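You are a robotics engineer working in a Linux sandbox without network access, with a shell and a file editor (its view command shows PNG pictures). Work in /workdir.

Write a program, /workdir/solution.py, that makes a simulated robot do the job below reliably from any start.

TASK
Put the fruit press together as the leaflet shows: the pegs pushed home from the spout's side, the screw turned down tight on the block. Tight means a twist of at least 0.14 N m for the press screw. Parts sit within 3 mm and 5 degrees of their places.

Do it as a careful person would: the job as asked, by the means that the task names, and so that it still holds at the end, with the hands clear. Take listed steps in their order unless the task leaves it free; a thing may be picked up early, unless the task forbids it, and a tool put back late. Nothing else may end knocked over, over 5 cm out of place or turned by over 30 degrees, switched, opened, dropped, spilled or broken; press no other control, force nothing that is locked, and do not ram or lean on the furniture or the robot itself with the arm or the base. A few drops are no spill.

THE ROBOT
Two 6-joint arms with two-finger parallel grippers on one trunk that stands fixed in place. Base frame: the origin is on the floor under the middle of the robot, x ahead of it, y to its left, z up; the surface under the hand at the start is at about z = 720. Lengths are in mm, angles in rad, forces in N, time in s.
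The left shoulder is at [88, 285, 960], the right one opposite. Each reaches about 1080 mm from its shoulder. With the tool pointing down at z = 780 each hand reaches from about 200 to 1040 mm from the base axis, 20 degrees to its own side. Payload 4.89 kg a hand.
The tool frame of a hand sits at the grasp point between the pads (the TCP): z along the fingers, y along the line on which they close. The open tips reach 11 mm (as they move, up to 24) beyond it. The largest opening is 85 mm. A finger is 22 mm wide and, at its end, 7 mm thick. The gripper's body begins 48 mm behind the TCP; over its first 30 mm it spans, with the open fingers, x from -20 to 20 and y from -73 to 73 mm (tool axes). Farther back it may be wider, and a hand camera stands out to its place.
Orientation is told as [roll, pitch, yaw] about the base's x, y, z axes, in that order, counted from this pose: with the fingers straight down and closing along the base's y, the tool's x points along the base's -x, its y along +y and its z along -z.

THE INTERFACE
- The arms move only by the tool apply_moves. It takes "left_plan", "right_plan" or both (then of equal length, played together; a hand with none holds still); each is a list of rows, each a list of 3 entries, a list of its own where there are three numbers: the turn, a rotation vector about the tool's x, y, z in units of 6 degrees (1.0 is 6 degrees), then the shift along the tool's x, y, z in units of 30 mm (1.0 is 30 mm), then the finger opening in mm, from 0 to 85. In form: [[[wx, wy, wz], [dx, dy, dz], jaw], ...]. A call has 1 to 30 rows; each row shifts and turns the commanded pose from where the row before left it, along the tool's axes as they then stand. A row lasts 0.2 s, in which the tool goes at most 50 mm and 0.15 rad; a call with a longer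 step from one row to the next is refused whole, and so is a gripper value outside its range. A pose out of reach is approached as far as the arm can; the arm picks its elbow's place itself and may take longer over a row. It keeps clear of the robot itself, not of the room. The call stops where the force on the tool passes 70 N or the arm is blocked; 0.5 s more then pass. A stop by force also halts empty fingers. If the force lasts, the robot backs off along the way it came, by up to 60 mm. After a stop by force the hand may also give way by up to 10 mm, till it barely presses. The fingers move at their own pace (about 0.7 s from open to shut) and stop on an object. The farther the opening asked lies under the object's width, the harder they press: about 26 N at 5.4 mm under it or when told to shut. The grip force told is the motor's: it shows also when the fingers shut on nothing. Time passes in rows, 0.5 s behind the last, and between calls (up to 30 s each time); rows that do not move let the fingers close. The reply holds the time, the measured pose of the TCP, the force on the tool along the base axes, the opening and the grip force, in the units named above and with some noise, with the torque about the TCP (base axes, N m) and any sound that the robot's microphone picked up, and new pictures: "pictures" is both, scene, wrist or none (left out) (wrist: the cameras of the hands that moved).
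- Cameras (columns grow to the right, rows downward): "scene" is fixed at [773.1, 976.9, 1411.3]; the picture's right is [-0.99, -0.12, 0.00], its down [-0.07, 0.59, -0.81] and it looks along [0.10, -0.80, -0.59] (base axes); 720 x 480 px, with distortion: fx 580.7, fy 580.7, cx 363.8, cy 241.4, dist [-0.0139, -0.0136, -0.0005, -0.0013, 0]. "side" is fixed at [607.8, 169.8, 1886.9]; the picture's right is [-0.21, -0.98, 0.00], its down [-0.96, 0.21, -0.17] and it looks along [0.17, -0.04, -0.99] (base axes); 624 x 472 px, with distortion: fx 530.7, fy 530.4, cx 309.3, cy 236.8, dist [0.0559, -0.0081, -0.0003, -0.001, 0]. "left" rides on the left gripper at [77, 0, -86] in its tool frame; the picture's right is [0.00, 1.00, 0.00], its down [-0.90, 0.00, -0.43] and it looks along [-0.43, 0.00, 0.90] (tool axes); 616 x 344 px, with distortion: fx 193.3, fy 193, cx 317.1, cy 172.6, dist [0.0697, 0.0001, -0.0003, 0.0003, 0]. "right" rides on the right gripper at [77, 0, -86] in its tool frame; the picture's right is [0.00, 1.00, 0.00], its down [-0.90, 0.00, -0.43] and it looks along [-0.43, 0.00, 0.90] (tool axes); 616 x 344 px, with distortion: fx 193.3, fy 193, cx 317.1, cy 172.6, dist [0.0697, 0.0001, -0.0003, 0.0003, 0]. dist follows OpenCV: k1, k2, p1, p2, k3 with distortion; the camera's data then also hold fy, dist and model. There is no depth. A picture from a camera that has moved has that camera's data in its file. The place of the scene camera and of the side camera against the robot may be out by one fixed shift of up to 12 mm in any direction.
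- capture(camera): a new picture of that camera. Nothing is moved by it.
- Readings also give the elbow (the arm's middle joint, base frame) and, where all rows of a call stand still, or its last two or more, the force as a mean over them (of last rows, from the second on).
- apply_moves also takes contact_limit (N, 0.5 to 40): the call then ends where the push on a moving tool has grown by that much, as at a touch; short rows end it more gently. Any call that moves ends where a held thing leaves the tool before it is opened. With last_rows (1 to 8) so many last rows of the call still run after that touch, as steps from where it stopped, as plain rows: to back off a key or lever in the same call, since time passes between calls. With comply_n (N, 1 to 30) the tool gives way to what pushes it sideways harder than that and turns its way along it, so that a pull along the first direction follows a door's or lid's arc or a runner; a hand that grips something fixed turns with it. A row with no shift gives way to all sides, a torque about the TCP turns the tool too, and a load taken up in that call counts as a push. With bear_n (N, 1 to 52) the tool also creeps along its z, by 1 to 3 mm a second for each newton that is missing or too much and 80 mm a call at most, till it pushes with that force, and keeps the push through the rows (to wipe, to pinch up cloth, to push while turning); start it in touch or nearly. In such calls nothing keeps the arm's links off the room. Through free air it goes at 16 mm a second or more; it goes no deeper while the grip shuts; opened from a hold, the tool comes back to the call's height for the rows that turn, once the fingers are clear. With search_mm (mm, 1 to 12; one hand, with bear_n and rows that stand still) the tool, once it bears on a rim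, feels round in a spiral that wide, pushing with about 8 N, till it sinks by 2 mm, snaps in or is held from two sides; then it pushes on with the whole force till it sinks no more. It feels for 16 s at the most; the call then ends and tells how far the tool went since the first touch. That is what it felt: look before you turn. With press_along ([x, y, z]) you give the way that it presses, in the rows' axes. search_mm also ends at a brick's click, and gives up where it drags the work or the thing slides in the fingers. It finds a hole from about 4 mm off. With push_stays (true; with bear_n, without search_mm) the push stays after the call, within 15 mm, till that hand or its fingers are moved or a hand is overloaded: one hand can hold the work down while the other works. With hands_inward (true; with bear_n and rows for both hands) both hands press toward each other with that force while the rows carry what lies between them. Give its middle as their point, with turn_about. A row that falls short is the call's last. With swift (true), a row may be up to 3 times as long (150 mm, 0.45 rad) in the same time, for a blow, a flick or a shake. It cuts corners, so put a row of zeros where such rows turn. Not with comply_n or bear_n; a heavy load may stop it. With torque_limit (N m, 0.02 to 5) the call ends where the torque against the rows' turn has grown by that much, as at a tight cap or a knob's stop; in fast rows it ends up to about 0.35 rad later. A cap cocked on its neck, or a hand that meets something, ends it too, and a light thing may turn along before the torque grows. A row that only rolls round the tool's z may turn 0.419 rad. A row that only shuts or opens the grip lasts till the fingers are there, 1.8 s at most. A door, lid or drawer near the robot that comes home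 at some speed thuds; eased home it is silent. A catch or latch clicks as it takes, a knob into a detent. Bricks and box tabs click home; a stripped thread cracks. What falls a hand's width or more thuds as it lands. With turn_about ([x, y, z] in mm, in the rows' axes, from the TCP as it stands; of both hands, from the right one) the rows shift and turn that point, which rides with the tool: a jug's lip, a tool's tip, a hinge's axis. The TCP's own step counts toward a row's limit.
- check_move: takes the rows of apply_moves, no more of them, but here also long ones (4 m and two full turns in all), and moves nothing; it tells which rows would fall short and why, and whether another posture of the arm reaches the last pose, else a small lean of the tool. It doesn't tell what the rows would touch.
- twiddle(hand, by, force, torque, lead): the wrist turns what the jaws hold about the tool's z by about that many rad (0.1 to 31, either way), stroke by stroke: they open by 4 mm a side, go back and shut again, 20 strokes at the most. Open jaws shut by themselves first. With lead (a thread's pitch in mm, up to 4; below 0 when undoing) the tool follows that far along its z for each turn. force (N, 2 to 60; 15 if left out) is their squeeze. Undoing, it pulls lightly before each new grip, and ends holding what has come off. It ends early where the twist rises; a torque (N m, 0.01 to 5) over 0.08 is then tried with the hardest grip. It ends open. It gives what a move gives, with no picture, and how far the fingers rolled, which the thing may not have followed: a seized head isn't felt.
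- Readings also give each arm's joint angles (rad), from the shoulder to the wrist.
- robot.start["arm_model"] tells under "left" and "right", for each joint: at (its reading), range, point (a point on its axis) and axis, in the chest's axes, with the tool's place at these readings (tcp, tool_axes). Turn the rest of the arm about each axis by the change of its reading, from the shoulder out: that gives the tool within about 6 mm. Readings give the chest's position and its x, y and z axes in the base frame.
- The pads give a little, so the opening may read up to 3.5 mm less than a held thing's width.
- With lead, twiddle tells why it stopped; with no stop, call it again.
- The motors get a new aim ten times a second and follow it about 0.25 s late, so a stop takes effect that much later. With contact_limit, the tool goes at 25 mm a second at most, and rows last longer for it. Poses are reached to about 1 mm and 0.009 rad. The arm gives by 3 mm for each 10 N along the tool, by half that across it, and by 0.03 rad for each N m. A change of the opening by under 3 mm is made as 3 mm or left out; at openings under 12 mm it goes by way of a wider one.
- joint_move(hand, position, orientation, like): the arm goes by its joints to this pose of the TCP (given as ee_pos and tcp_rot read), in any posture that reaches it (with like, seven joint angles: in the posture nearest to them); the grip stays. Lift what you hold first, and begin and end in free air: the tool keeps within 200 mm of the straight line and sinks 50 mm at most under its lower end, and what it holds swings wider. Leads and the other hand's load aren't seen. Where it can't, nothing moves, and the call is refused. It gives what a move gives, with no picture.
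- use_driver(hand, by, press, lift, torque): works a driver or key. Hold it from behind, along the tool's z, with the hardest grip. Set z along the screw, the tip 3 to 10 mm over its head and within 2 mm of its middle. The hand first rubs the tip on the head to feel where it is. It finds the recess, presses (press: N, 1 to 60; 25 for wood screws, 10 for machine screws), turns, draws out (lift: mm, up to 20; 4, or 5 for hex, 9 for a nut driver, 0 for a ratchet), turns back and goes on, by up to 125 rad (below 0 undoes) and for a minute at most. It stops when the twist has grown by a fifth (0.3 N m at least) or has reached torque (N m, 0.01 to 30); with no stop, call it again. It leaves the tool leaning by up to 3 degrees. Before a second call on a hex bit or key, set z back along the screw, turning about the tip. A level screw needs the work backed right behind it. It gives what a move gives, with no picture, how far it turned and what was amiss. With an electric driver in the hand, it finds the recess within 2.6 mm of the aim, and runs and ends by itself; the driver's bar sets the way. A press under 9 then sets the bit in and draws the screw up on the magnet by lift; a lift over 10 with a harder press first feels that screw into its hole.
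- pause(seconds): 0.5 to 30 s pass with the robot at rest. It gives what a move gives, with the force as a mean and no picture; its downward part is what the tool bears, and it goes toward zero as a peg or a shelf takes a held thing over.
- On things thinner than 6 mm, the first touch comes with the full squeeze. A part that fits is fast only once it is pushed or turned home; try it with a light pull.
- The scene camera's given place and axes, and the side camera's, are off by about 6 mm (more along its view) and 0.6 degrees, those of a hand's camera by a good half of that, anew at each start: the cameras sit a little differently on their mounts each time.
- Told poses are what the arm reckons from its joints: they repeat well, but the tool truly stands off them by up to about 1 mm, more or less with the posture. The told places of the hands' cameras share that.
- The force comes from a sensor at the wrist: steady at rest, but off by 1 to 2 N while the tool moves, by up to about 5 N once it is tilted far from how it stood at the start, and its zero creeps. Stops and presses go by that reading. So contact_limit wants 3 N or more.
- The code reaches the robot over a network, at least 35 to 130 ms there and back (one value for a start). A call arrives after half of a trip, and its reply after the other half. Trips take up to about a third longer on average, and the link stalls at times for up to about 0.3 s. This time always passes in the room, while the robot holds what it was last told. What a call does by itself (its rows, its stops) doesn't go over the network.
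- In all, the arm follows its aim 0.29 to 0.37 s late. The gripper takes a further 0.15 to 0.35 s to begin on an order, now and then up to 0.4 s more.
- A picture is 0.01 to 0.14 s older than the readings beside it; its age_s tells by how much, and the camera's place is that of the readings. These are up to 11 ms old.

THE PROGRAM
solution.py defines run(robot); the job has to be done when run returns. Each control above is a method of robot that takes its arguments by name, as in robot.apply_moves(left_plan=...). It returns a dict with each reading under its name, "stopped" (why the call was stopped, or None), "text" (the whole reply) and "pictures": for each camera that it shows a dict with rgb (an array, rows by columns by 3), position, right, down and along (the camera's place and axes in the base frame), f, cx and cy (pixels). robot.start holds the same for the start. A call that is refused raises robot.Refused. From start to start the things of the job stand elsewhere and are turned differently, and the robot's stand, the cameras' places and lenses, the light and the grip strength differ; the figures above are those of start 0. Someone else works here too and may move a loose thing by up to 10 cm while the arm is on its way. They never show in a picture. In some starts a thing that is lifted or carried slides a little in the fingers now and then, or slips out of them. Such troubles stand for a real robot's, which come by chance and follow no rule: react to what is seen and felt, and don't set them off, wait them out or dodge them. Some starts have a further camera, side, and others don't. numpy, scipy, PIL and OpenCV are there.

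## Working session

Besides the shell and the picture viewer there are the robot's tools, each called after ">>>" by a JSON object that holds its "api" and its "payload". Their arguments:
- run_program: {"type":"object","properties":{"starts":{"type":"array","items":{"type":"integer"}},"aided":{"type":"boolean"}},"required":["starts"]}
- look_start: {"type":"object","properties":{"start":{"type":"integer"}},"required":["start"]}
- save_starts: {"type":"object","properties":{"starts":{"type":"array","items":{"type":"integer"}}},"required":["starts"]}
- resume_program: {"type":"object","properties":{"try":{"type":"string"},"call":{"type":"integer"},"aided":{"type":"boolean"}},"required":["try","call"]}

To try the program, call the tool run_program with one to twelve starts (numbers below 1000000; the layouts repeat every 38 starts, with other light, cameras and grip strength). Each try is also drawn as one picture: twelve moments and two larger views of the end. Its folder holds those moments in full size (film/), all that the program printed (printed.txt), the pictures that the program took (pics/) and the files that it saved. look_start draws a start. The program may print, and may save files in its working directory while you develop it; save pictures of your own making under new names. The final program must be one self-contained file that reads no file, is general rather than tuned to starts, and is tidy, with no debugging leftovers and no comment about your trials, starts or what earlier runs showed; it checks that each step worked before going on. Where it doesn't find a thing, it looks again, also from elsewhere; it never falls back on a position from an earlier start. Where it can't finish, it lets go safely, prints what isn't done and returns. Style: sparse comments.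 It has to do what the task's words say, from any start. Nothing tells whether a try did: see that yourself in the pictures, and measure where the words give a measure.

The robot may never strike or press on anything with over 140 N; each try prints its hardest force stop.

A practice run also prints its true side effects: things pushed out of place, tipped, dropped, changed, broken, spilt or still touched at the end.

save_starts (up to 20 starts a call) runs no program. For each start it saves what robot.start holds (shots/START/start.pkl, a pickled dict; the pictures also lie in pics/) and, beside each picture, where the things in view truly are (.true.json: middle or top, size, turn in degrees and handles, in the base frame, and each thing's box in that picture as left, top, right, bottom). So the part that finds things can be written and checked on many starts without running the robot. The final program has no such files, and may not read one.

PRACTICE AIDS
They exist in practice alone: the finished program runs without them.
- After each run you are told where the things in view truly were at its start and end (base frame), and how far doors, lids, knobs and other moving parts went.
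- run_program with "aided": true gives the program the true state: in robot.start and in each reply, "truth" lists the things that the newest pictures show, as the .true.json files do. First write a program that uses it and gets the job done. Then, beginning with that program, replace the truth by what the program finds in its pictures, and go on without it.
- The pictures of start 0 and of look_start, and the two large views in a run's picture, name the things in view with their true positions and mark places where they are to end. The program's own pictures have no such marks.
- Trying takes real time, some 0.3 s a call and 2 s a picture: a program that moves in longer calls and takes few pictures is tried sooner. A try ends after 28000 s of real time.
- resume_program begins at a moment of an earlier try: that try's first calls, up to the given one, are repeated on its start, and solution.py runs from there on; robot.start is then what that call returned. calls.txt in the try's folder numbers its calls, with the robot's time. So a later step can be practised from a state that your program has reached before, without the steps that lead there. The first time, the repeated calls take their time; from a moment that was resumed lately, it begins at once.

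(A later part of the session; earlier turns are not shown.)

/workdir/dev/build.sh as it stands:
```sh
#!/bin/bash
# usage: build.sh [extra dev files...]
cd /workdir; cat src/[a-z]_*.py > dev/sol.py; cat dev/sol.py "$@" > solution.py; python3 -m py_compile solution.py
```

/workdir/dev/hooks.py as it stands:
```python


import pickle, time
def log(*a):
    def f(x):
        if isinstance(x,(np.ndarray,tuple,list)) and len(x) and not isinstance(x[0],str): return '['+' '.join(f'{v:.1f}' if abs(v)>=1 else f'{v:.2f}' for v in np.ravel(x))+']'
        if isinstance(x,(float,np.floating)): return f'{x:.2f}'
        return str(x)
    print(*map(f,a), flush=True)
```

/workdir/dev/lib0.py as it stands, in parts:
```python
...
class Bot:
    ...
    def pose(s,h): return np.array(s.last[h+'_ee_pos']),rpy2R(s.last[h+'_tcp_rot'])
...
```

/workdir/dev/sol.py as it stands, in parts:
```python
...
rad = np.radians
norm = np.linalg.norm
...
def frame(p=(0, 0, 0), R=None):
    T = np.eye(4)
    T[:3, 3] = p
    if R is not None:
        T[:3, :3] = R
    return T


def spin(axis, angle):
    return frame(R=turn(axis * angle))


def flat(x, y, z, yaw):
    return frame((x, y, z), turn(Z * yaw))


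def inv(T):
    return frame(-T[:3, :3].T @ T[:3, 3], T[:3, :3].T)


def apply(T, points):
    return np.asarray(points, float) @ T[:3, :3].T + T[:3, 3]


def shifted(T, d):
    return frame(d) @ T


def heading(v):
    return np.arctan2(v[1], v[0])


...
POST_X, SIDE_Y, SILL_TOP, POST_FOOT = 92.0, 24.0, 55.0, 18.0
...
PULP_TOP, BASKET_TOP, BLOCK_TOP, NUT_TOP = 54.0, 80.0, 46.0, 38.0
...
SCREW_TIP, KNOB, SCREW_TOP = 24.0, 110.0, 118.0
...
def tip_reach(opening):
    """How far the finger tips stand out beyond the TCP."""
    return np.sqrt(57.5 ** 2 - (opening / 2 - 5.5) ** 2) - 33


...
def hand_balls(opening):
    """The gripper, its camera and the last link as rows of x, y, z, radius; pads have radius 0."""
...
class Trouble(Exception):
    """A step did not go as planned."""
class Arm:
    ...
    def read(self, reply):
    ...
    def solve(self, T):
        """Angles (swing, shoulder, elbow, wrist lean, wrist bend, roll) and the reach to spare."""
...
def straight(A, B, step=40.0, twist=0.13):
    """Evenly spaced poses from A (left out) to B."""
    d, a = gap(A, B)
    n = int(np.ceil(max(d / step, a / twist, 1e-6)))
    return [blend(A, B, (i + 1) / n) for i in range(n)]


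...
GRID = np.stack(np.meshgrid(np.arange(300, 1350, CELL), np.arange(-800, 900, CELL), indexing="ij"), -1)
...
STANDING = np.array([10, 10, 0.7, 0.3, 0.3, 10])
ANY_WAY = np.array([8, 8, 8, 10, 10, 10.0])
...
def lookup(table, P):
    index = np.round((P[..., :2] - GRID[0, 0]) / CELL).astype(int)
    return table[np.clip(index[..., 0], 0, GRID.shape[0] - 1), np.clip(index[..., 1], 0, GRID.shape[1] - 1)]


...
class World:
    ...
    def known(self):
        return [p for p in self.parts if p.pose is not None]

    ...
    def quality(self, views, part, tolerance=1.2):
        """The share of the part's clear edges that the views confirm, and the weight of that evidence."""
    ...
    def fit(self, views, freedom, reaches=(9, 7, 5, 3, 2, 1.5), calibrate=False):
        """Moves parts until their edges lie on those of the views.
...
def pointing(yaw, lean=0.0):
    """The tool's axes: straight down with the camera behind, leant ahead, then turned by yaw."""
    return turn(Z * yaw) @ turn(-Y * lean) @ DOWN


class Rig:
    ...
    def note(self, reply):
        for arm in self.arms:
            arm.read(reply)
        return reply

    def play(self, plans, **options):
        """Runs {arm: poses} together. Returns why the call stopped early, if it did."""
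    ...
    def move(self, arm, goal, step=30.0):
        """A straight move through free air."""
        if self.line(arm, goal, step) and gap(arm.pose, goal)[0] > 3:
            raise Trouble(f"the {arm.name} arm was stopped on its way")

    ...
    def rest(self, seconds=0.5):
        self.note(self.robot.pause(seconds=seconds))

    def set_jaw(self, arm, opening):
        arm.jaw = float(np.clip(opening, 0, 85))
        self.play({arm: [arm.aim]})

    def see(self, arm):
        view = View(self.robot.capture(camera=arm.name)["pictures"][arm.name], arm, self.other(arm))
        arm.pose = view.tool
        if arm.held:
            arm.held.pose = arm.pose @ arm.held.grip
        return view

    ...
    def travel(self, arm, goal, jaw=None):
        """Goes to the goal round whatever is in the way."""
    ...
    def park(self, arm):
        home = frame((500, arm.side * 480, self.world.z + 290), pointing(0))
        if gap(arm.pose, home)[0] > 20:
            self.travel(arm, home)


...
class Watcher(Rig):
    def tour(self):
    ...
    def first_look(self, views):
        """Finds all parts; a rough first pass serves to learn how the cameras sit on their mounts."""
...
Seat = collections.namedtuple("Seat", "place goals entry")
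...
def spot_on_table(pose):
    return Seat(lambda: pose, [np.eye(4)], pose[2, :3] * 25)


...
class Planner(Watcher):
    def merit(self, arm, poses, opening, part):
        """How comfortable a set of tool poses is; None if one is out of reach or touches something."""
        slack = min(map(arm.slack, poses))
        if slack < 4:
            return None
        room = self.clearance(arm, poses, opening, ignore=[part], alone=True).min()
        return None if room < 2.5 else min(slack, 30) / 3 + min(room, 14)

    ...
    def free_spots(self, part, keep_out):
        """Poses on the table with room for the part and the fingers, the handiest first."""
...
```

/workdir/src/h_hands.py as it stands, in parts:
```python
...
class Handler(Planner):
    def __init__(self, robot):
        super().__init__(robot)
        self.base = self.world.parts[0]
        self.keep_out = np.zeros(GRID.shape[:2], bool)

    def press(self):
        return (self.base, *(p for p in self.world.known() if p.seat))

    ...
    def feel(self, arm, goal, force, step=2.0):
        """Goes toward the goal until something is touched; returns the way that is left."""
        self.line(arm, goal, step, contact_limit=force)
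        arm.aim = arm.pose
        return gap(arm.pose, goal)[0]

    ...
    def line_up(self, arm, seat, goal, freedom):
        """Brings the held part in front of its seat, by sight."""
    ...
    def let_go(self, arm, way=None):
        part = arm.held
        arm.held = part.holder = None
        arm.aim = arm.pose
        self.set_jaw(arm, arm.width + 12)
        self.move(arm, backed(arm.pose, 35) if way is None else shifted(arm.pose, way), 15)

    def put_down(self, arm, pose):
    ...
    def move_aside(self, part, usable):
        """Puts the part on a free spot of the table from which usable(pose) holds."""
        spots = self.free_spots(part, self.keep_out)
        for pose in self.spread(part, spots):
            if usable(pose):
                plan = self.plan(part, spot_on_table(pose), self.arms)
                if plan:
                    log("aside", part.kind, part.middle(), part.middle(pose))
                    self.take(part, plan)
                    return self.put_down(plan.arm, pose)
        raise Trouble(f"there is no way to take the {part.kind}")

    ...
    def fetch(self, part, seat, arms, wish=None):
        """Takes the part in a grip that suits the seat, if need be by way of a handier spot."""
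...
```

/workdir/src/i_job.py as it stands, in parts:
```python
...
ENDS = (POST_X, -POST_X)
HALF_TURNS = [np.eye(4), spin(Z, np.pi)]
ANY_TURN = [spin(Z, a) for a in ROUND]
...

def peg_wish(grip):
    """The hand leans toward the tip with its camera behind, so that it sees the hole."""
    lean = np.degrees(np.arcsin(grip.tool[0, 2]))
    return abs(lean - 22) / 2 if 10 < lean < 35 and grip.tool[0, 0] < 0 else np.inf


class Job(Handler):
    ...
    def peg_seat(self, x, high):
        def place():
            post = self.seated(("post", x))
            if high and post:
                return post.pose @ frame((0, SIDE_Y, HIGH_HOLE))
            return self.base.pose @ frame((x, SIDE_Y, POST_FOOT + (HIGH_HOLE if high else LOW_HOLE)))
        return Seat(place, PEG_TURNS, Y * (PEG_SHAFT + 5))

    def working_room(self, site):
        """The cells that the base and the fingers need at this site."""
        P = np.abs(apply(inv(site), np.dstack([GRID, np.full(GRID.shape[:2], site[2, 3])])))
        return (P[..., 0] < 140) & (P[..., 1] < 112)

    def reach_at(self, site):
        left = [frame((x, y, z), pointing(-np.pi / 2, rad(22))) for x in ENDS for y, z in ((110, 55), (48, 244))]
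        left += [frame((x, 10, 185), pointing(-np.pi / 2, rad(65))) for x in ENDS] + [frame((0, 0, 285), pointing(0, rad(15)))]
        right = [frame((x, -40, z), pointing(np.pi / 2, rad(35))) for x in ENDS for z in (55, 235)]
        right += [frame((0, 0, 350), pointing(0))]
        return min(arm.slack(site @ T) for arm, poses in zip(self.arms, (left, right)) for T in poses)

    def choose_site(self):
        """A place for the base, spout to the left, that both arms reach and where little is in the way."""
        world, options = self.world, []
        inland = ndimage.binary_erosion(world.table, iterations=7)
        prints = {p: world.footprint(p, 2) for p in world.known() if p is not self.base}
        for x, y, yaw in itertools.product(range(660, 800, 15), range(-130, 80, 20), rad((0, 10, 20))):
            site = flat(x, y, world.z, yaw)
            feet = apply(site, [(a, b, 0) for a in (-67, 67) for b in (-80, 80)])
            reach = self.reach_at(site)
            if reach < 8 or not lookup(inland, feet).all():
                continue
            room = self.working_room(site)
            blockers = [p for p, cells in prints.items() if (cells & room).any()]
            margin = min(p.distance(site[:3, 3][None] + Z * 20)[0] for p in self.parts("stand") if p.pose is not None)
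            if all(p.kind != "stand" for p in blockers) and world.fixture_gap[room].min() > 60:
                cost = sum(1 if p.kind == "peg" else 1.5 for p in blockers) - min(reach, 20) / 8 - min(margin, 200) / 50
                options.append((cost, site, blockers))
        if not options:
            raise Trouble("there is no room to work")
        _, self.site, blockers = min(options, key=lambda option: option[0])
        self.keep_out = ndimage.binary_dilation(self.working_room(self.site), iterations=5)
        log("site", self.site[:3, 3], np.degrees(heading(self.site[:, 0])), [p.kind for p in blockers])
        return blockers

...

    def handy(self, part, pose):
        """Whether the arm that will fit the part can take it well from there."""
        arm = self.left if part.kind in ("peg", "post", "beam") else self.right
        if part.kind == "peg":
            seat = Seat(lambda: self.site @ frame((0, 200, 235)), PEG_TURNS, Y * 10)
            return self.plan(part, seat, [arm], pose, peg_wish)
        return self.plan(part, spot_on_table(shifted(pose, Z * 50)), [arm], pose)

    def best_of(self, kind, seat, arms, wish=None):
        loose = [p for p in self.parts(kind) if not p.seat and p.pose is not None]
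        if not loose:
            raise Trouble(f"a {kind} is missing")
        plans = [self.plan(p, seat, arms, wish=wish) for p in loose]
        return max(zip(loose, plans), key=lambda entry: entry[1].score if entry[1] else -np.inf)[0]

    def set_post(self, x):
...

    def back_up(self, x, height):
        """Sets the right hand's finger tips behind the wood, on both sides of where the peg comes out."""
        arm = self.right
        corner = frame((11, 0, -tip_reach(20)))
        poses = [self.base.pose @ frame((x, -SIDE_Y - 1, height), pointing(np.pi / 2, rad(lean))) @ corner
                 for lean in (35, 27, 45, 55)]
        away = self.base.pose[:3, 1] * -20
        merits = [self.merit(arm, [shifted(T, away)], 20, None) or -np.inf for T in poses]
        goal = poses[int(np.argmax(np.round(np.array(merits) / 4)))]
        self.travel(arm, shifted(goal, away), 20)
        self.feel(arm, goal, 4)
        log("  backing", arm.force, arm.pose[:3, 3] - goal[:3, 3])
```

View /workdir/runs/008_start5/film.png

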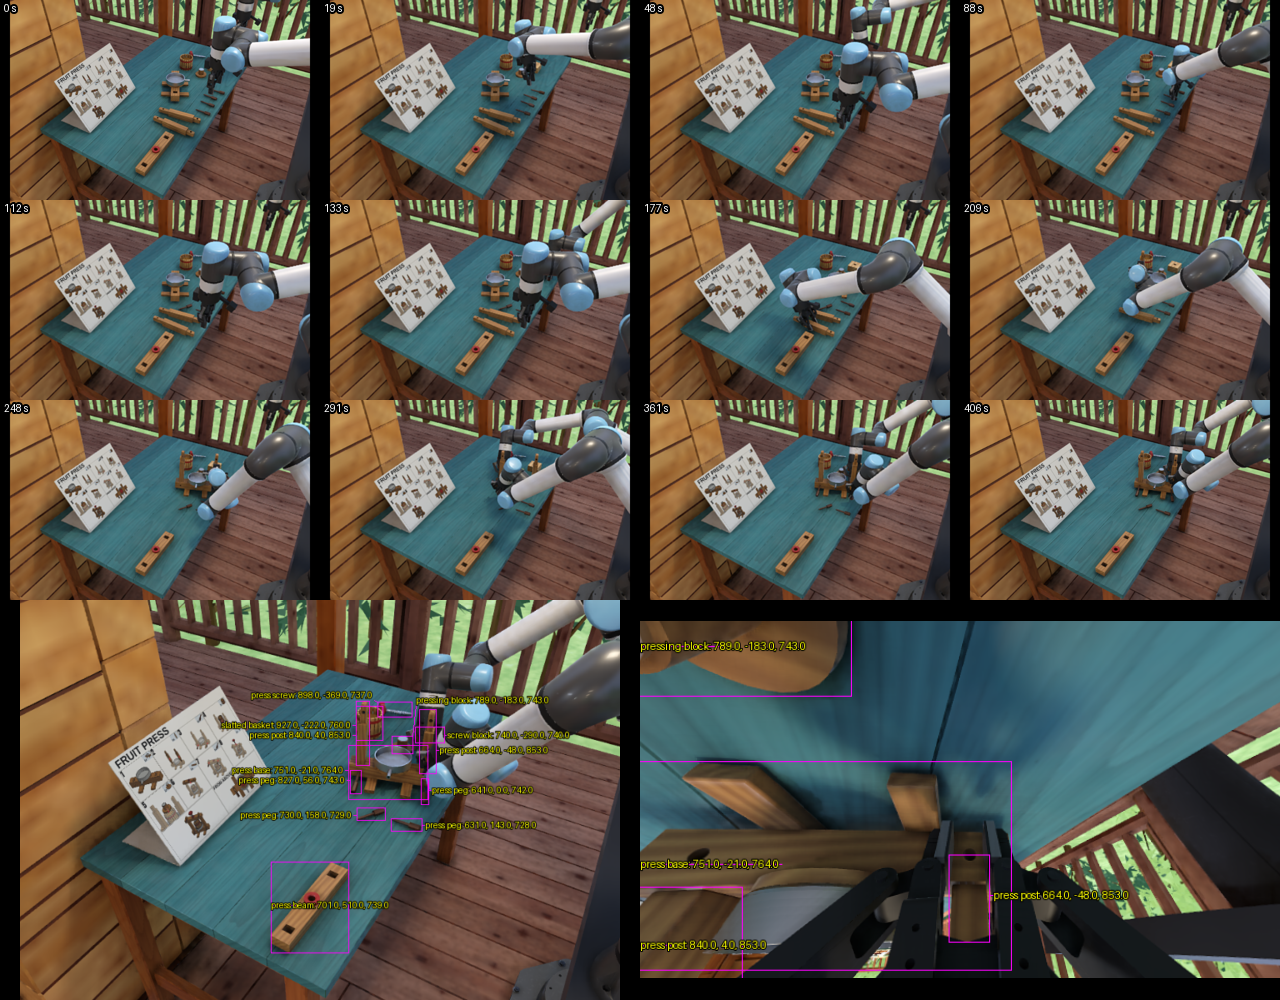

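```bash
cd /workdir && cat > dev/crop.py <<'E'
import sys,cv2,numpy as np
out,cols,sc,x0,y0,x1,y1=sys.argv[1],int(sys.argv[2]),float(sys.argv[3]),*map(int,sys.argv[4:8])
ims=[cv2.resize(cv2.imread(f)[y0:y1,x0:x1],None,fx=sc,fy=sc,interpolation=cv2.INTER_CUBIC) for f in sys.argv[8:]]
while len(ims)%cols: ims.append(ims[0]*0)
cv2.imwrite(out,np.vstack([np.hstack(ims[i:i+cols]) for i in range(0,len(ims),cols)]))
E
cd runs/008_start5/pics; python3 /workdir/dev/crop.py /workdir/dev/v/a.png 4 2.5 250 40 385 290 048_left.png 167_left.png 184_left.png 264_left.png; grep -n '^   s ' ../printed.txt | head -16 | cut -c1-120
```

```text
97:   s 53.00 [-0.28 52.9 0.29] [-0.37 0.76 0.00] [0.35 0.09 0.30] [0.00 0.00 0.00] 16.80
98:   s 50.00 [-0.03 50.3 0.19] [-0.03 0.22 0.20] [-0.03 -0.09 0.00] [0.00 0.00 0.00] 16.80
99:   s 47.00 [-0.51 47.4 -0.51] [-0.14 1.7 0.00] [0.44 0.06 0.10] [0.03 0.09 -0.00] 16.80
100:   s 44.00 [0.08 46.1 -0.11] [-0.37 5.6 0.80] [0.41 -2.5 -0.60] [-0.02 -1.3 0.10] 16.80
101:   s 41.00 [0.34 44.4 0.19] [-0.31 10.4 0.30] [0.35 -7.5 -1.4] [0.19 -2.8 0.10] 16.80
102:   s 38.00 [0.27 43.9 0.29] [-0.58 17.2 1.8] [2.3 -13.0 -2.5] [0.15 -3.2 0.10] 16.80
103:   s 35.00 [0.99 43.2 -0.51] [-1.8 23.3 2.3] [1.5 -17.8 -2.9] [0.27 -3.5 0.10] 16.80
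104:   s 32.00 [1.3 42.6 -0.91] [-1.7 29.2 1.4] [2.7 -23.8 -3.6] [0.40 -3.7 0.20] 16.80
105:   s 29.00 [1.3 41.1 -1.9] [-1.1 35.1 1.2] [4.5 -30.9 -4.3] [0.70 -4.7 0.20] 16.80
106:   s 26.00 [1.4 40.2 -2.6] [-0.27 39.2 -1.5] [3.3 -38.2 -4.8] [0.73 -4.6 0.20] 17.30
107:   s 23.00 [1.1 32.7 -3.2] [-0.42 25.0 -2.9] [5.2 -28.5 -9.8] [0.63 2.7 -0.70] 16.80
108:   s 20.00 [0.93 30.8 -3.3] [-1.0 28.8 -4.0] [2.5 -28.5 -4.8] [0.64 3.4 -1.1] 16.80
109:   s 17.00 [1.2 28.4 -4.0] [-1.2 30.8 -4.1] [3.7 -29.3 -6.7] [0.64 3.4 -1.1] 16.80
110:   s 14.00 [0.76 25.2 -5.6] [-1.7 30.5 -5.3] [3.8 -29.7 -6.5] [0.58 3.2 -1.1] 16.80
111:   s 11.00 [1.4 23.3 -5.3] [-1.6 33.0 -4.7] [4.0 -30.6 -7.8] [0.82 2.4 -1.1] 16.80
112:   s 9.50 [0.87 18.1 -3.8] [-0.69 23.9 -4.4] [3.3 -27.0 -7.2] [0.18 4.2 -1.3] 7.70
```

View /workdir/dev/v/a.png

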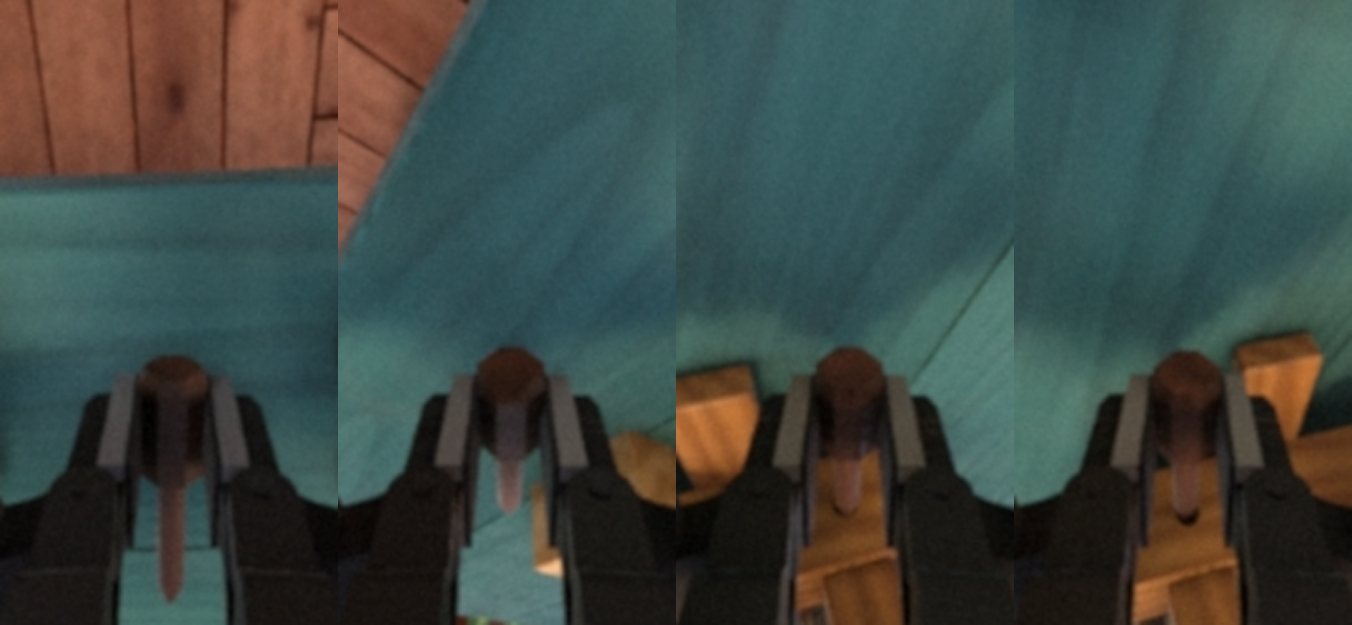

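```bash
cd /workdir && python3 - <<'E'
p='src/i_job.py'; s=open(p).read()
a=s.index('    def working_room(self'); b=s.index('    def reach_at(self')
s=s[:a]+'''    def headroom(self, site, P):
        """How tall a thing may be at these points without hindering the work at this site."""
        P = apply(inv(site), np.concatenate([P[..., :2], np.full_like(P[..., :1], site[2, 3])], -1))[..., :2]
        room = np.where((np.abs(P) < (140, 108)).all(-1), 0.0, 300.0)
        for *centre, height, r in low_balls():
            room = np.where(norm(P - centre, axis=-1) < r + 12, np.minimum(room, height - r - 12), room)
        return room

'''+s[b:]
a=s.index('    def choose_site(self'); b=s.index('    def handy(self')
s=s[:a]+'''    def in_the_way(self, site):
        loose = [(p, apply(p.pose, p.shape.points)) for p in self.world.known() if p is not self.base and not p.seat]
        return [p for p, P in loose if (self.headroom(site, P) < P[:, 2] - site[2, 3]).any()]

    def choose_site(self):
        """A place for the base, spout to the left, that both arms reach and where little is in the way."""
        world, options = self.world, []
        inland = ndimage.binary_erosion(world.table, iterations=7)
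        for x, y, yaw in itertools.product(range(660, 800, 15), range(-130, 80, 20), rad((0, 10, 20))):
            site = flat(x, y, world.z, yaw)
            feet = apply(site, [(a, b, 0) for a in (-67, 67) for b in (-80, 80)])
            corners = apply(site, [(a, b, 0) for a in (-140, 0, 140) for b in (-200, 0, 200)])
            reach = self.reach_at(site)
            if reach > 8 and lookup(inland, feet).all() and lookup(world.fixture_gap, corners).min() > 50:
                cost = sum(MOVING_COST.get(p.kind, 1.5) for p in self.in_the_way(site))
                options.append((cost - min(reach, 20) / 8, site))
        if not options:
            raise Trouble("there is no room to work")
        self.site = min(options, key=lambda option: option[0])[1]
        log("site", self.site[:3, 3], np.degrees(heading(self.site[:, 0])), *[p.kind for p in self.in_the_way(self.site)])

    def set_base(self):
        self.choose_site()
        self.ceiling = self.headroom(self.site, GRID)
        for part in self.in_the_way(self.site):
            if part.kind != "stand":
                self.move_aside(part, lambda pose: self.handy(part, pose))
        arm, _ = self.fetch(self.base, spot_on_table(self.site), self.arms)
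        self.put_down(arm, self.site)

'''+s[b:]
s=s.replace('''def peg_wish(grip):''','''MOVING_COST = {"peg": 1.0, "stand": 20.0}


def backing(x, height, lean):
    """The tool pose, in the base's frame, with the finger tips just behind the wood."""
    return frame((x, -SIDE_Y - 1, height), pointing(np.pi / 2, rad(lean))) @ frame((11, 0, -tip_reach(20)))


@functools.lru_cache(None)
def low_balls():
    """The parts of the two hands that come near the table while the lower pegs go in."""
    balls = hand_balls(20)
    balls = balls[balls[:, 3] > 20]
    poses = [shifted(backing(x, 35, 27), Y * y) for x in ENDS for y in (0, -20)]
    poses += [frame((x, y, 52), pointing(-np.pi / 2, rad(25))) for x in ENDS for y in (50, 85, 120)]
    balls = np.vstack([np.c_[apply(T, balls[:, :3]), balls[:, 3]] for T in poses])
    return balls[balls[:, 2] - balls[:, 3] < 100]


def peg_wish(grip):''')
a=s.index('    def back_up(self')
s=s[:a]+'''    def back_up(self, x, height):
        """Sets the right hand's finger tips behind the wood, on both sides of where the peg comes out."""
        arm, away = self.right, self.base.pose[:3, 1] * -16
        poses = [self.base.pose @ backing(x, height, lean) for lean in (33, 27, 22, 42, 52)]
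        merits = [self.merit(arm, [shifted(T, away)], 20, None) for T in poses]
        if all(merit is None for merit in merits):
            raise Trouble("there is no room to hold the press from behind")
        goal = poses[int(np.argmax([-1 if merit is None else merit // 4 for merit in merits]))]
        self.travel(arm, shifted(goal, away), 20)
        self.feel(arm, goal, 4)
        log("  backing", merits, arm.force, arm.pose[:3, 3] - goal[:3, 3])
'''
s=s.replace('log("  backing", merits,','log("  backing", [m or -1 for m in merits],')
open(p,'w').write(s)
p='src/h_hands.py'; s=open(p).read()
s=s.replace("self.keep_out = np.zeros(GRID.shape[:2], bool)","self.ceiling = np.full(GRID.shape[:2], 300.0)")
s=s.replace("spots = self.free_spots(part, self.keep_out)","top = apply(part.pose, part.shape.points)[:, 2].max() - self.world.z\n        spots = self.free_spots(part, self.ceiling < top + 5)")
open(p,'w').write(s)
E
cat >> dev/hooks.py <<'E'
REC=[]
def record(rig):
    robot=rig.robot
    class R:
        def __getattr__(s,k): return getattr(robot,k)
        def capture(s,camera):
            r=robot.capture(camera=camera); w=rig.world
            REC.append(dict(cam=camera,pic=r['pictures'][camera],arms={a.name:(a.pose,a.width,a.correction) for a in rig.arms},z=w.z,
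                parts=[(p.pose,p.holder and p.holder.name,p.grip,p.seat) for p in w.parts],truth=r.get('truth')))
            print(f'  #{len(REC)-1}',end=''); return r
    rig.robot=R()
def dump(robot,rig):
    pickle.dump((robot.start,REC,rig.world.table,rig.world.ground),open('rec.pkl','wb'))
    for i in range(3): print('.'*400)
E
cat > dev/t1.py <<'E'
_lal=Job.look_at_load
def look_at_load(self,arm,freedom=None):
    part=arm.held; g=part.grip
    v=_lal(self,arm,freedom)
    if part.kind in('peg',): part.grip=g; part.pose=arm.pose@g
    return v
Job.look_at_load=look_at_load
def peg_test(rig,x,high):
    L,R=rig.arms
    seat=rig.peg_seat(x,high)
    peg=rig.best_of('peg',seat,[L],peg_wish)
    arm,goal=rig.fetch(peg,seat,[L],peg_wish)
    rig.travel(L,seat.place()@frame(seat.entry*1.14)@goal@inv(peg.grip))
    rig.back_up(x,215 if high else 35)
    rig.line_up(L,seat,goal,lambda:{rig.press():STANDING})
    home=seat.place()@goal@inv(peg.grip); B=rig.base.pose[:3,:3]
    rig.rest(); f0=L.force.copy(); g0=R.force.copy(); hold=R.pose.copy()
    s=56.
    while s>-12:
        s-=3 if s>12 else 1.5
        err=(hold[:3,3]-R.pose[:3,3])@B[:,1]
        st=rig.play({L:[shifted(home,B[:,1]*s)],R:[shifted(R.aim,B[:,1]*max(err,0)*0.7)]})
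        f=(L.force-f0)@B
        log('   s',s,(L.pose[:3,3]-home[:3,3])@B,f,(R.force-g0)@B,(R.pose[:3,3]-hold[:3,3])@B,L.width)
        if st or f[1]>(30 if s<15 else 20): break
    view=rig.look_at_load(L,{rig.press():STANDING})
    log('  peg at',(inv(seat.place())@peg.pose)[:3,3])
    rig.play({L:[L.pose],R:[R.pose]})
    rig.let_go(L); peg.seat=('peg',x,high)
    rig.move(R,shifted(R.pose,B[:,1]*-20))
    view=rig.see(L)
    rig.world.fit([view],{rig.press():STANDING}); rig.world.fit([view],{peg:ANY_WAY})
    log('  peg at',(inv(seat.place())@peg.pose)[:3,3],rig.world.quality([view],peg))
def drop_in(rig,kind,seat,depths,wish=None,force=8):
    part=rig.best_of(kind,seat,rig.arms,wish)
    arm,goal=rig.fetch(part,seat,rig.arms,wish)
    rig.line_up(arm,seat,goal,lambda:{rig.press():STANDING})
    home=seat.place()@goal@inv(part.grip)
    for depth in depths:
        left=rig.feel(arm,shifted(home,Z*depth),force,1.5)
        log('  in',kind,depth,left,arm.force,arm.torque,arm.pose[:3,3]-home[:3,3])
        if left>2: break
    rig.let_go(arm); part.seat=kind
    view=rig.see(arm)
    rig.world.fit([view],{rig.press():STANDING}); rig.world.fit([view],{part:ANY_WAY})
    E=inv(seat.place())@part.pose
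    log('  at',kind,E[:3,3],np.degrees(E[:2,2]),rig.world.quality([view],part))
    return part
def screw_test(rig,beam):
    seat=Seat(lambda:beam.pose@frame((0,0,NUT_TOP-SCREW_TIP)),ANY_TURN,Z*30)
    screw=drop_in(rig,'screw',seat,(20,12,4,-4,-12),lambda g:0 if g.tool[2,2]<-0.75 else np.inf,5)
    R=rig.right; rig.park(rig.left)
    def over(roll,z):
        p=apply(beam.pose,(0,0,0)); p[2]=z
        T=frame(p,pointing(0)); return T@spin(Z,roll-R.solve(T)[0][5])
    z=apply(screw.pose,(0,0,KNOB))[2]+tip_reach(54)-9
    rig.travel(R,over(rad(-120),z+35),74); log('roll',np.degrees(R.solve(R.pose)[0]))
    v=rig.see(R); rig.world.fit([v],{rig.press():STANDING}); rig.world.fit([v],{screw:ANY_WAY})
    E=inv(beam.pose)@screw.pose; log(' screw',E[:3,3],np.degrees(E[:2,2]),rig.world.quality([v],screw))
    z=apply(screw.pose,(0,0,KNOB))[2]+tip_reach(54)-9
    rig.feel(R,over(rad(-120),z),6)
    for n in range(12):
        rig.rest(); t0=R.torque[2]; f0=R.force.copy()
        rig.set_jaw(R,0); log(' grip',R.width,R.force-f0,R.torque[2]-t0)
        if n<2: rig.see(R)
        for k in range(4):
            rows=[[[0,0,1.25],[0,0,0],0]]*8
            r=rig.note(rig.robot.apply_moves(right_plan=rows,pictures='none',bear_n=4,torque_limit=0.3))
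            log('  turn',n,k,np.degrees(R.solve(R.pose)[0][5]),R.pose[:3,3]-beam.pose[:3,3],R.force-f0,f'{R.torque[2]-t0:.3f}',R.width,r['stopped'] and r['stopped'][:150],r.get('sound'))
            if r['stopped']: break
        R.aim=R.pose
        if r['stopped']:
            log(r['text']); rig.rest(); log('  rest',f'{R.torque[2]-t0:.3f}')
        rig.set_jaw(R,74)
        if r['stopped'] and n>1: break
        rig.play({R:straight(R.aim,R.aim@spin(Z,rad(-120)))}); rig.play({R:straight(R.aim,over(rad(-120),R.pose[2,3]))})
    rig.move(R,shifted(R.pose,Z*35)); rig.see(R); rig.park(R)
def run(robot):
    rig=Job(robot); record(rig)
    try:
        rig.first_look(rig.tour())
        rig.set_base()
        for x in ENDS: rig.set_post(x)
        for x in ENDS: peg_test(rig,x,0)
        B=lambda z:(lambda:rig.base.pose@frame((0,0,z)))
        basket=drop_in(rig,'basket',Seat(B(67),ANY_TURN,Z*30),(6,-4),force=4)
        drop_in(rig,'block',Seat(lambda:basket.pose@frame((0,0,PULP_TOP)),ANY_TURN,Z*32),(20,8,-4),force=4)
        beam=drop_in(rig,'beam',Seat(B(190),HALF_TURNS,Z*64),(55,50,40,25,10,-4),force=12)
        for x in ENDS: peg_test(rig,x,1)
        screw_test(rig,beam)
    except Trouble as e: log('TROUBLE',e)
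    finally: dump(robot,rig)
E
dev/build.sh dev/hooks.py dev/t1.py
```

```text
(no output)
```

>>> {"api": "run_program", "payload": {"starts": [4,5], "aided": true}}

```text
start 4: the program ran to its end; ended at 337 s after 189 calls; force stops 0; side effects: none; picture: runs/009_start4/film.png
truly, at the start (base frame, mm): press base middle [843.0, 88.0, 764.0], turned 67.0 degrees; press post middle [785.0, 292.0, 738.0], turned -91.0 degrees; press post middle [784.0, 359.0, 738.0], turned -93.0 degrees; press peg middle [639.0, 174.0, 728.0], turned -96.0 degrees; press peg middle [636.0, 131.0, 728.0], turned -94.0 degrees; press peg middle [632.0, 67.0, 728.0], turned -101.0 degrees; press peg middle [656.0, -22.0, 728.0], turned -79.0 degrees; slatted basket middle [938.0, -150.0, 760.0], turned 36.0 degrees; pressing block middle [943.0, -287.0, 743.0], turned -136.0 degrees; press beam middle [875.0, 445.0, 739.0], turned -174.0 degrees; press screw middle [591.0, -146.0, 737.0], turned -113.0 degrees; screw block middle [740.0, -240.0, 740.0], turned -90.0 degrees
truly, at the end (base frame, mm): press base middle [693.0, -91.0, 764.0], turned -162.0 degrees; press post middle [606.0, -121.0, 853.0], turned -162.0 degrees; press post middle [781.0, -63.0, 853.0], turned -162.0 degrees; press peg middle [639.0, 174.0, 728.0], turned -96.0 degrees; press peg middle [636.0, 131.0, 728.0], turned -94.0 degrees; press peg middle [712.0, 33.0, 729.0], turned -102.0 degrees; press peg middle [776.0, -50.0, 754.0], turned -162.0 degrees; slatted basket middle [938.0, -150.0, 760.0], turned 36.0 degrees; pressing block middle [943.0, -287.0, 743.0], turned -136.0 degrees; press beam middle [875.0, 445.0, 739.0], turned -174.0 degrees; press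 screw middle [636.0, -369.0, 737.0], turned -114.0 degrees; screw block middle [740.0, -240.0, 740.0], turned -90.0 degrees
0.08] [0.05 -1.1 -0.01] [-0.29 -0.22 -0.00] [0.00 0.00 0.00] 16.80
   s 2.00 [0.33 1.1 0.47] [-0.39 -0.81 -0.50] [0.31 -0.32 -0.40] [0.00 0.00 0.00] 16.80
   s 0.50 [-0.15 0.68 0.07] [-0.52 -0.87 -0.40] [0.28 -0.41 -0.20] [0.00 0.00 0.00] 16.80
   s -1.00 [0.10 0.49 0.07] [-0.78 2.6 -0.09] [0.09 -0.35 -0.20] [-0.09 0.03 0.00] 16.80
   s -2.50 [0.38 -1.7 0.46] [-0.52 4.5 0.72] [0.03 -0.22 -0.20] [-0.09 0.03 0.10] 16.80
   s -4.00 [0.39 -2.9 0.45] [-0.97 4.2 1.5] [0.28 -0.42 -0.00] [-0.09 0.03 0.10] 16.80
   s -5.50 [0.57 -3.6 0.65] [0.87 6.4 0.33] [0.12 -2.4 -0.41] [0.11 -0.89 -0.00] 16.80
   s -7.00 [0.63 -3.7 0.65] [0.04 8.3 -0.06] [0.97 -4.5 -0.92] [-0.02 -0.95 -0.00] 16.80
   s -8.50 [0.90 -4.8 0.34] [-0.59 13.7 2.1] [0.30 -8.2 -1.1] [0.16 -1.6 0.29] 16.80
   s -10.00 [1.3 -5.7 0.63] [0.39 15.6 0.17] [0.50 -11.2 -1.5] [0.37 -2.3 0.29] 16.80
   s -11.50 [1.3 -5.7 0.53] [-0.08 17.8 1.2] [-0.07 -14.9 -2.2] [0.44 -2.1 0.29] 16.80
   s -13.00 [1.5 -6.1 0.43] [-0.46 23.4 1.7] [0.10 -18.4 -2.5] [0.31 -2.1 0.39] 17.20
  #41  in hand peg [-5.5 0.01 -0.53] [-0.01 -9.8 0.02] 1.00 2.65
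  peg at [0.24 -1.4 -0.17]
  #42  peg at [-0.37 -0.09 -0.58] [0.94 6.0]
take peg left 33.96 [-22.4 39.7 113.7 68.4 94.3 10.8]
  #43  confirm peg 13.80 0.02 0.24 14.01
TROUBLE the peg is not where it was
................................................................................................................................................................................................................................................................................................................................................................................................................
................................................................................................................................................................................................................................................................................................................................................................................................................
................................................................................................................................................................................................................................................................................................................................................................................................................

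start 5: the program ran to its end; ended at 870 s after 562 calls; force stops 0; side effects: fp peg on the floor; picture: runs/009_start5/film.png
truly, at the start (base frame, mm): press base middle [856.0, 37.0, 764.0], turned -62.0 degrees; press post middle [724.0, 239.0, 738.0], turned -83.0 degrees; press post middle [713.0, 325.0, 738.0], turned -91.0 degrees; press peg middle [631.0, 143.0, 728.0], turned -88.0 degrees; press peg middle [638.0, 67.0, 728.0], turned -92.0 degrees; press peg middle [648.0, 2.0, 728.0], turned -92.0 degrees; press peg middle [630.0, -67.0, 728.0], turned -85.0 degrees; slatted basket middle [913.0, -218.0, 760.0], turned 137.0 degrees; pressing block middle [789.0, -183.0, 743.0], turned -179.0 degrees; press beam middle [701.0, 510.0, 739.0], turned -91.0 degrees; press screw middle [898.0, -369.0, 737.0], turned -146.0 degrees; screw block middle [740.0, -290.0, 740.0], turned -90.0 degrees
truly, at the end (base frame, mm): press base middle [638.0, -53.0, 764.0], turned -170.0 degrees; press post middle [544.0, -72.0, 854.0], turned -170.0 degrees; press post middle [726.0, -40.0, 853.0], turned -170.0 degrees; press peg middle [545.0, -57.0, 754.0], turned -168.0 degrees; press peg middle [726.0, -25.0, 754.0], turned -168.0 degrees; press peg middle [721.0, -28.0, 944.0], turned -170.0 degrees; press peg middle [177.0, 205.0, 9.0], turned 67.0 degrees; slatted basket middle [637.0, -55.0, 827.0], turned 145.0 degrees; pressing block middle [637.0, -54.0, 865.0], turned -152.0 degrees; press beam middle [631.0, -57.0, 958.0], turned -170.0 degrees; press screw middle [802.0, -243.0, 737.0], turned 12.0 degrees; screw block middle [740.0, -290.0, 740.0], turned -90.0 degrees
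e None
  turn 2 1 -41.49 [0.14 0.62 33.6] [0.20 1.1 3.4] 0.030 0.00 None None
  turn 2 2 -101.32 [-0.56 0.52 32.9] [-1.0 0.20 3.9] 0.050 0.00 None None
  turn 2 3 -161.16 [-0.76 1.1 33.3] [-1.3 0.60 4.7] 0.040 0.00 None None
 grip 0.00 [-6.3 -1.0 20.9] 0.05
  turn 3 0 66.17 [0.34 -0.38 40.9] [-0.60 -0.10 0.30] -0.010 0.00 stopped in row 4 (right hand): the held thing left the tool; the commanded pose is now the measured one None
t: 861.4
left_ee_pos: [501.5, 480.2, 1010.9]
left_tcp_rot: [0.0, 0.0, -0.003]
left_force: [0.3, 0.2, -0.5]
left_ft_torque: [-0.02, 0.05, -0.01]
left_width: 29.5
left_grasp_force: 0.0
left_joint angles: [-0.442, -0.106, 0.0, 2.014, 1.909, 1.571, -0.443]
left_elbow: [22.1, 393.9, 1383.1]
right_ee_pos: [664.8, -51.3, 1004.3]
right_tcp_rot: [0.002, 0.004, 1.513]
right_force: [-0.1, -0.1, 0.0]
right_ft_torque: [0.02, -0.01, -0.03]
right_width: 0.0
right_grasp_force: 32.2
right_joint angles: [0.358, 0.524, 0.0, 1.255, 1.778, 1.573, -1.155]
right_elbow: [256.9, -339.0, 1328.1]
right joints allow a turn about the tool's z of: [4.189, -1.745]
chest position: [0.1, -0.0, 959.9]
chest axes: [[1.0, 0.0, 0.0], [0.0, 1.0, 0.0], [0.0, 0.0, 1.0]]
stopped in row 4 (right hand): the held thing left the tool; the commanded pose is now the measured one
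  rest 0.000
  #106................................................................................................................................................................................................................................................................................................................................................................................................................
................................................................................................................................................................................................................................................................................................................................................................................................................
................................................................................................................................................................................................................................................................................................................................................................................................................
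```

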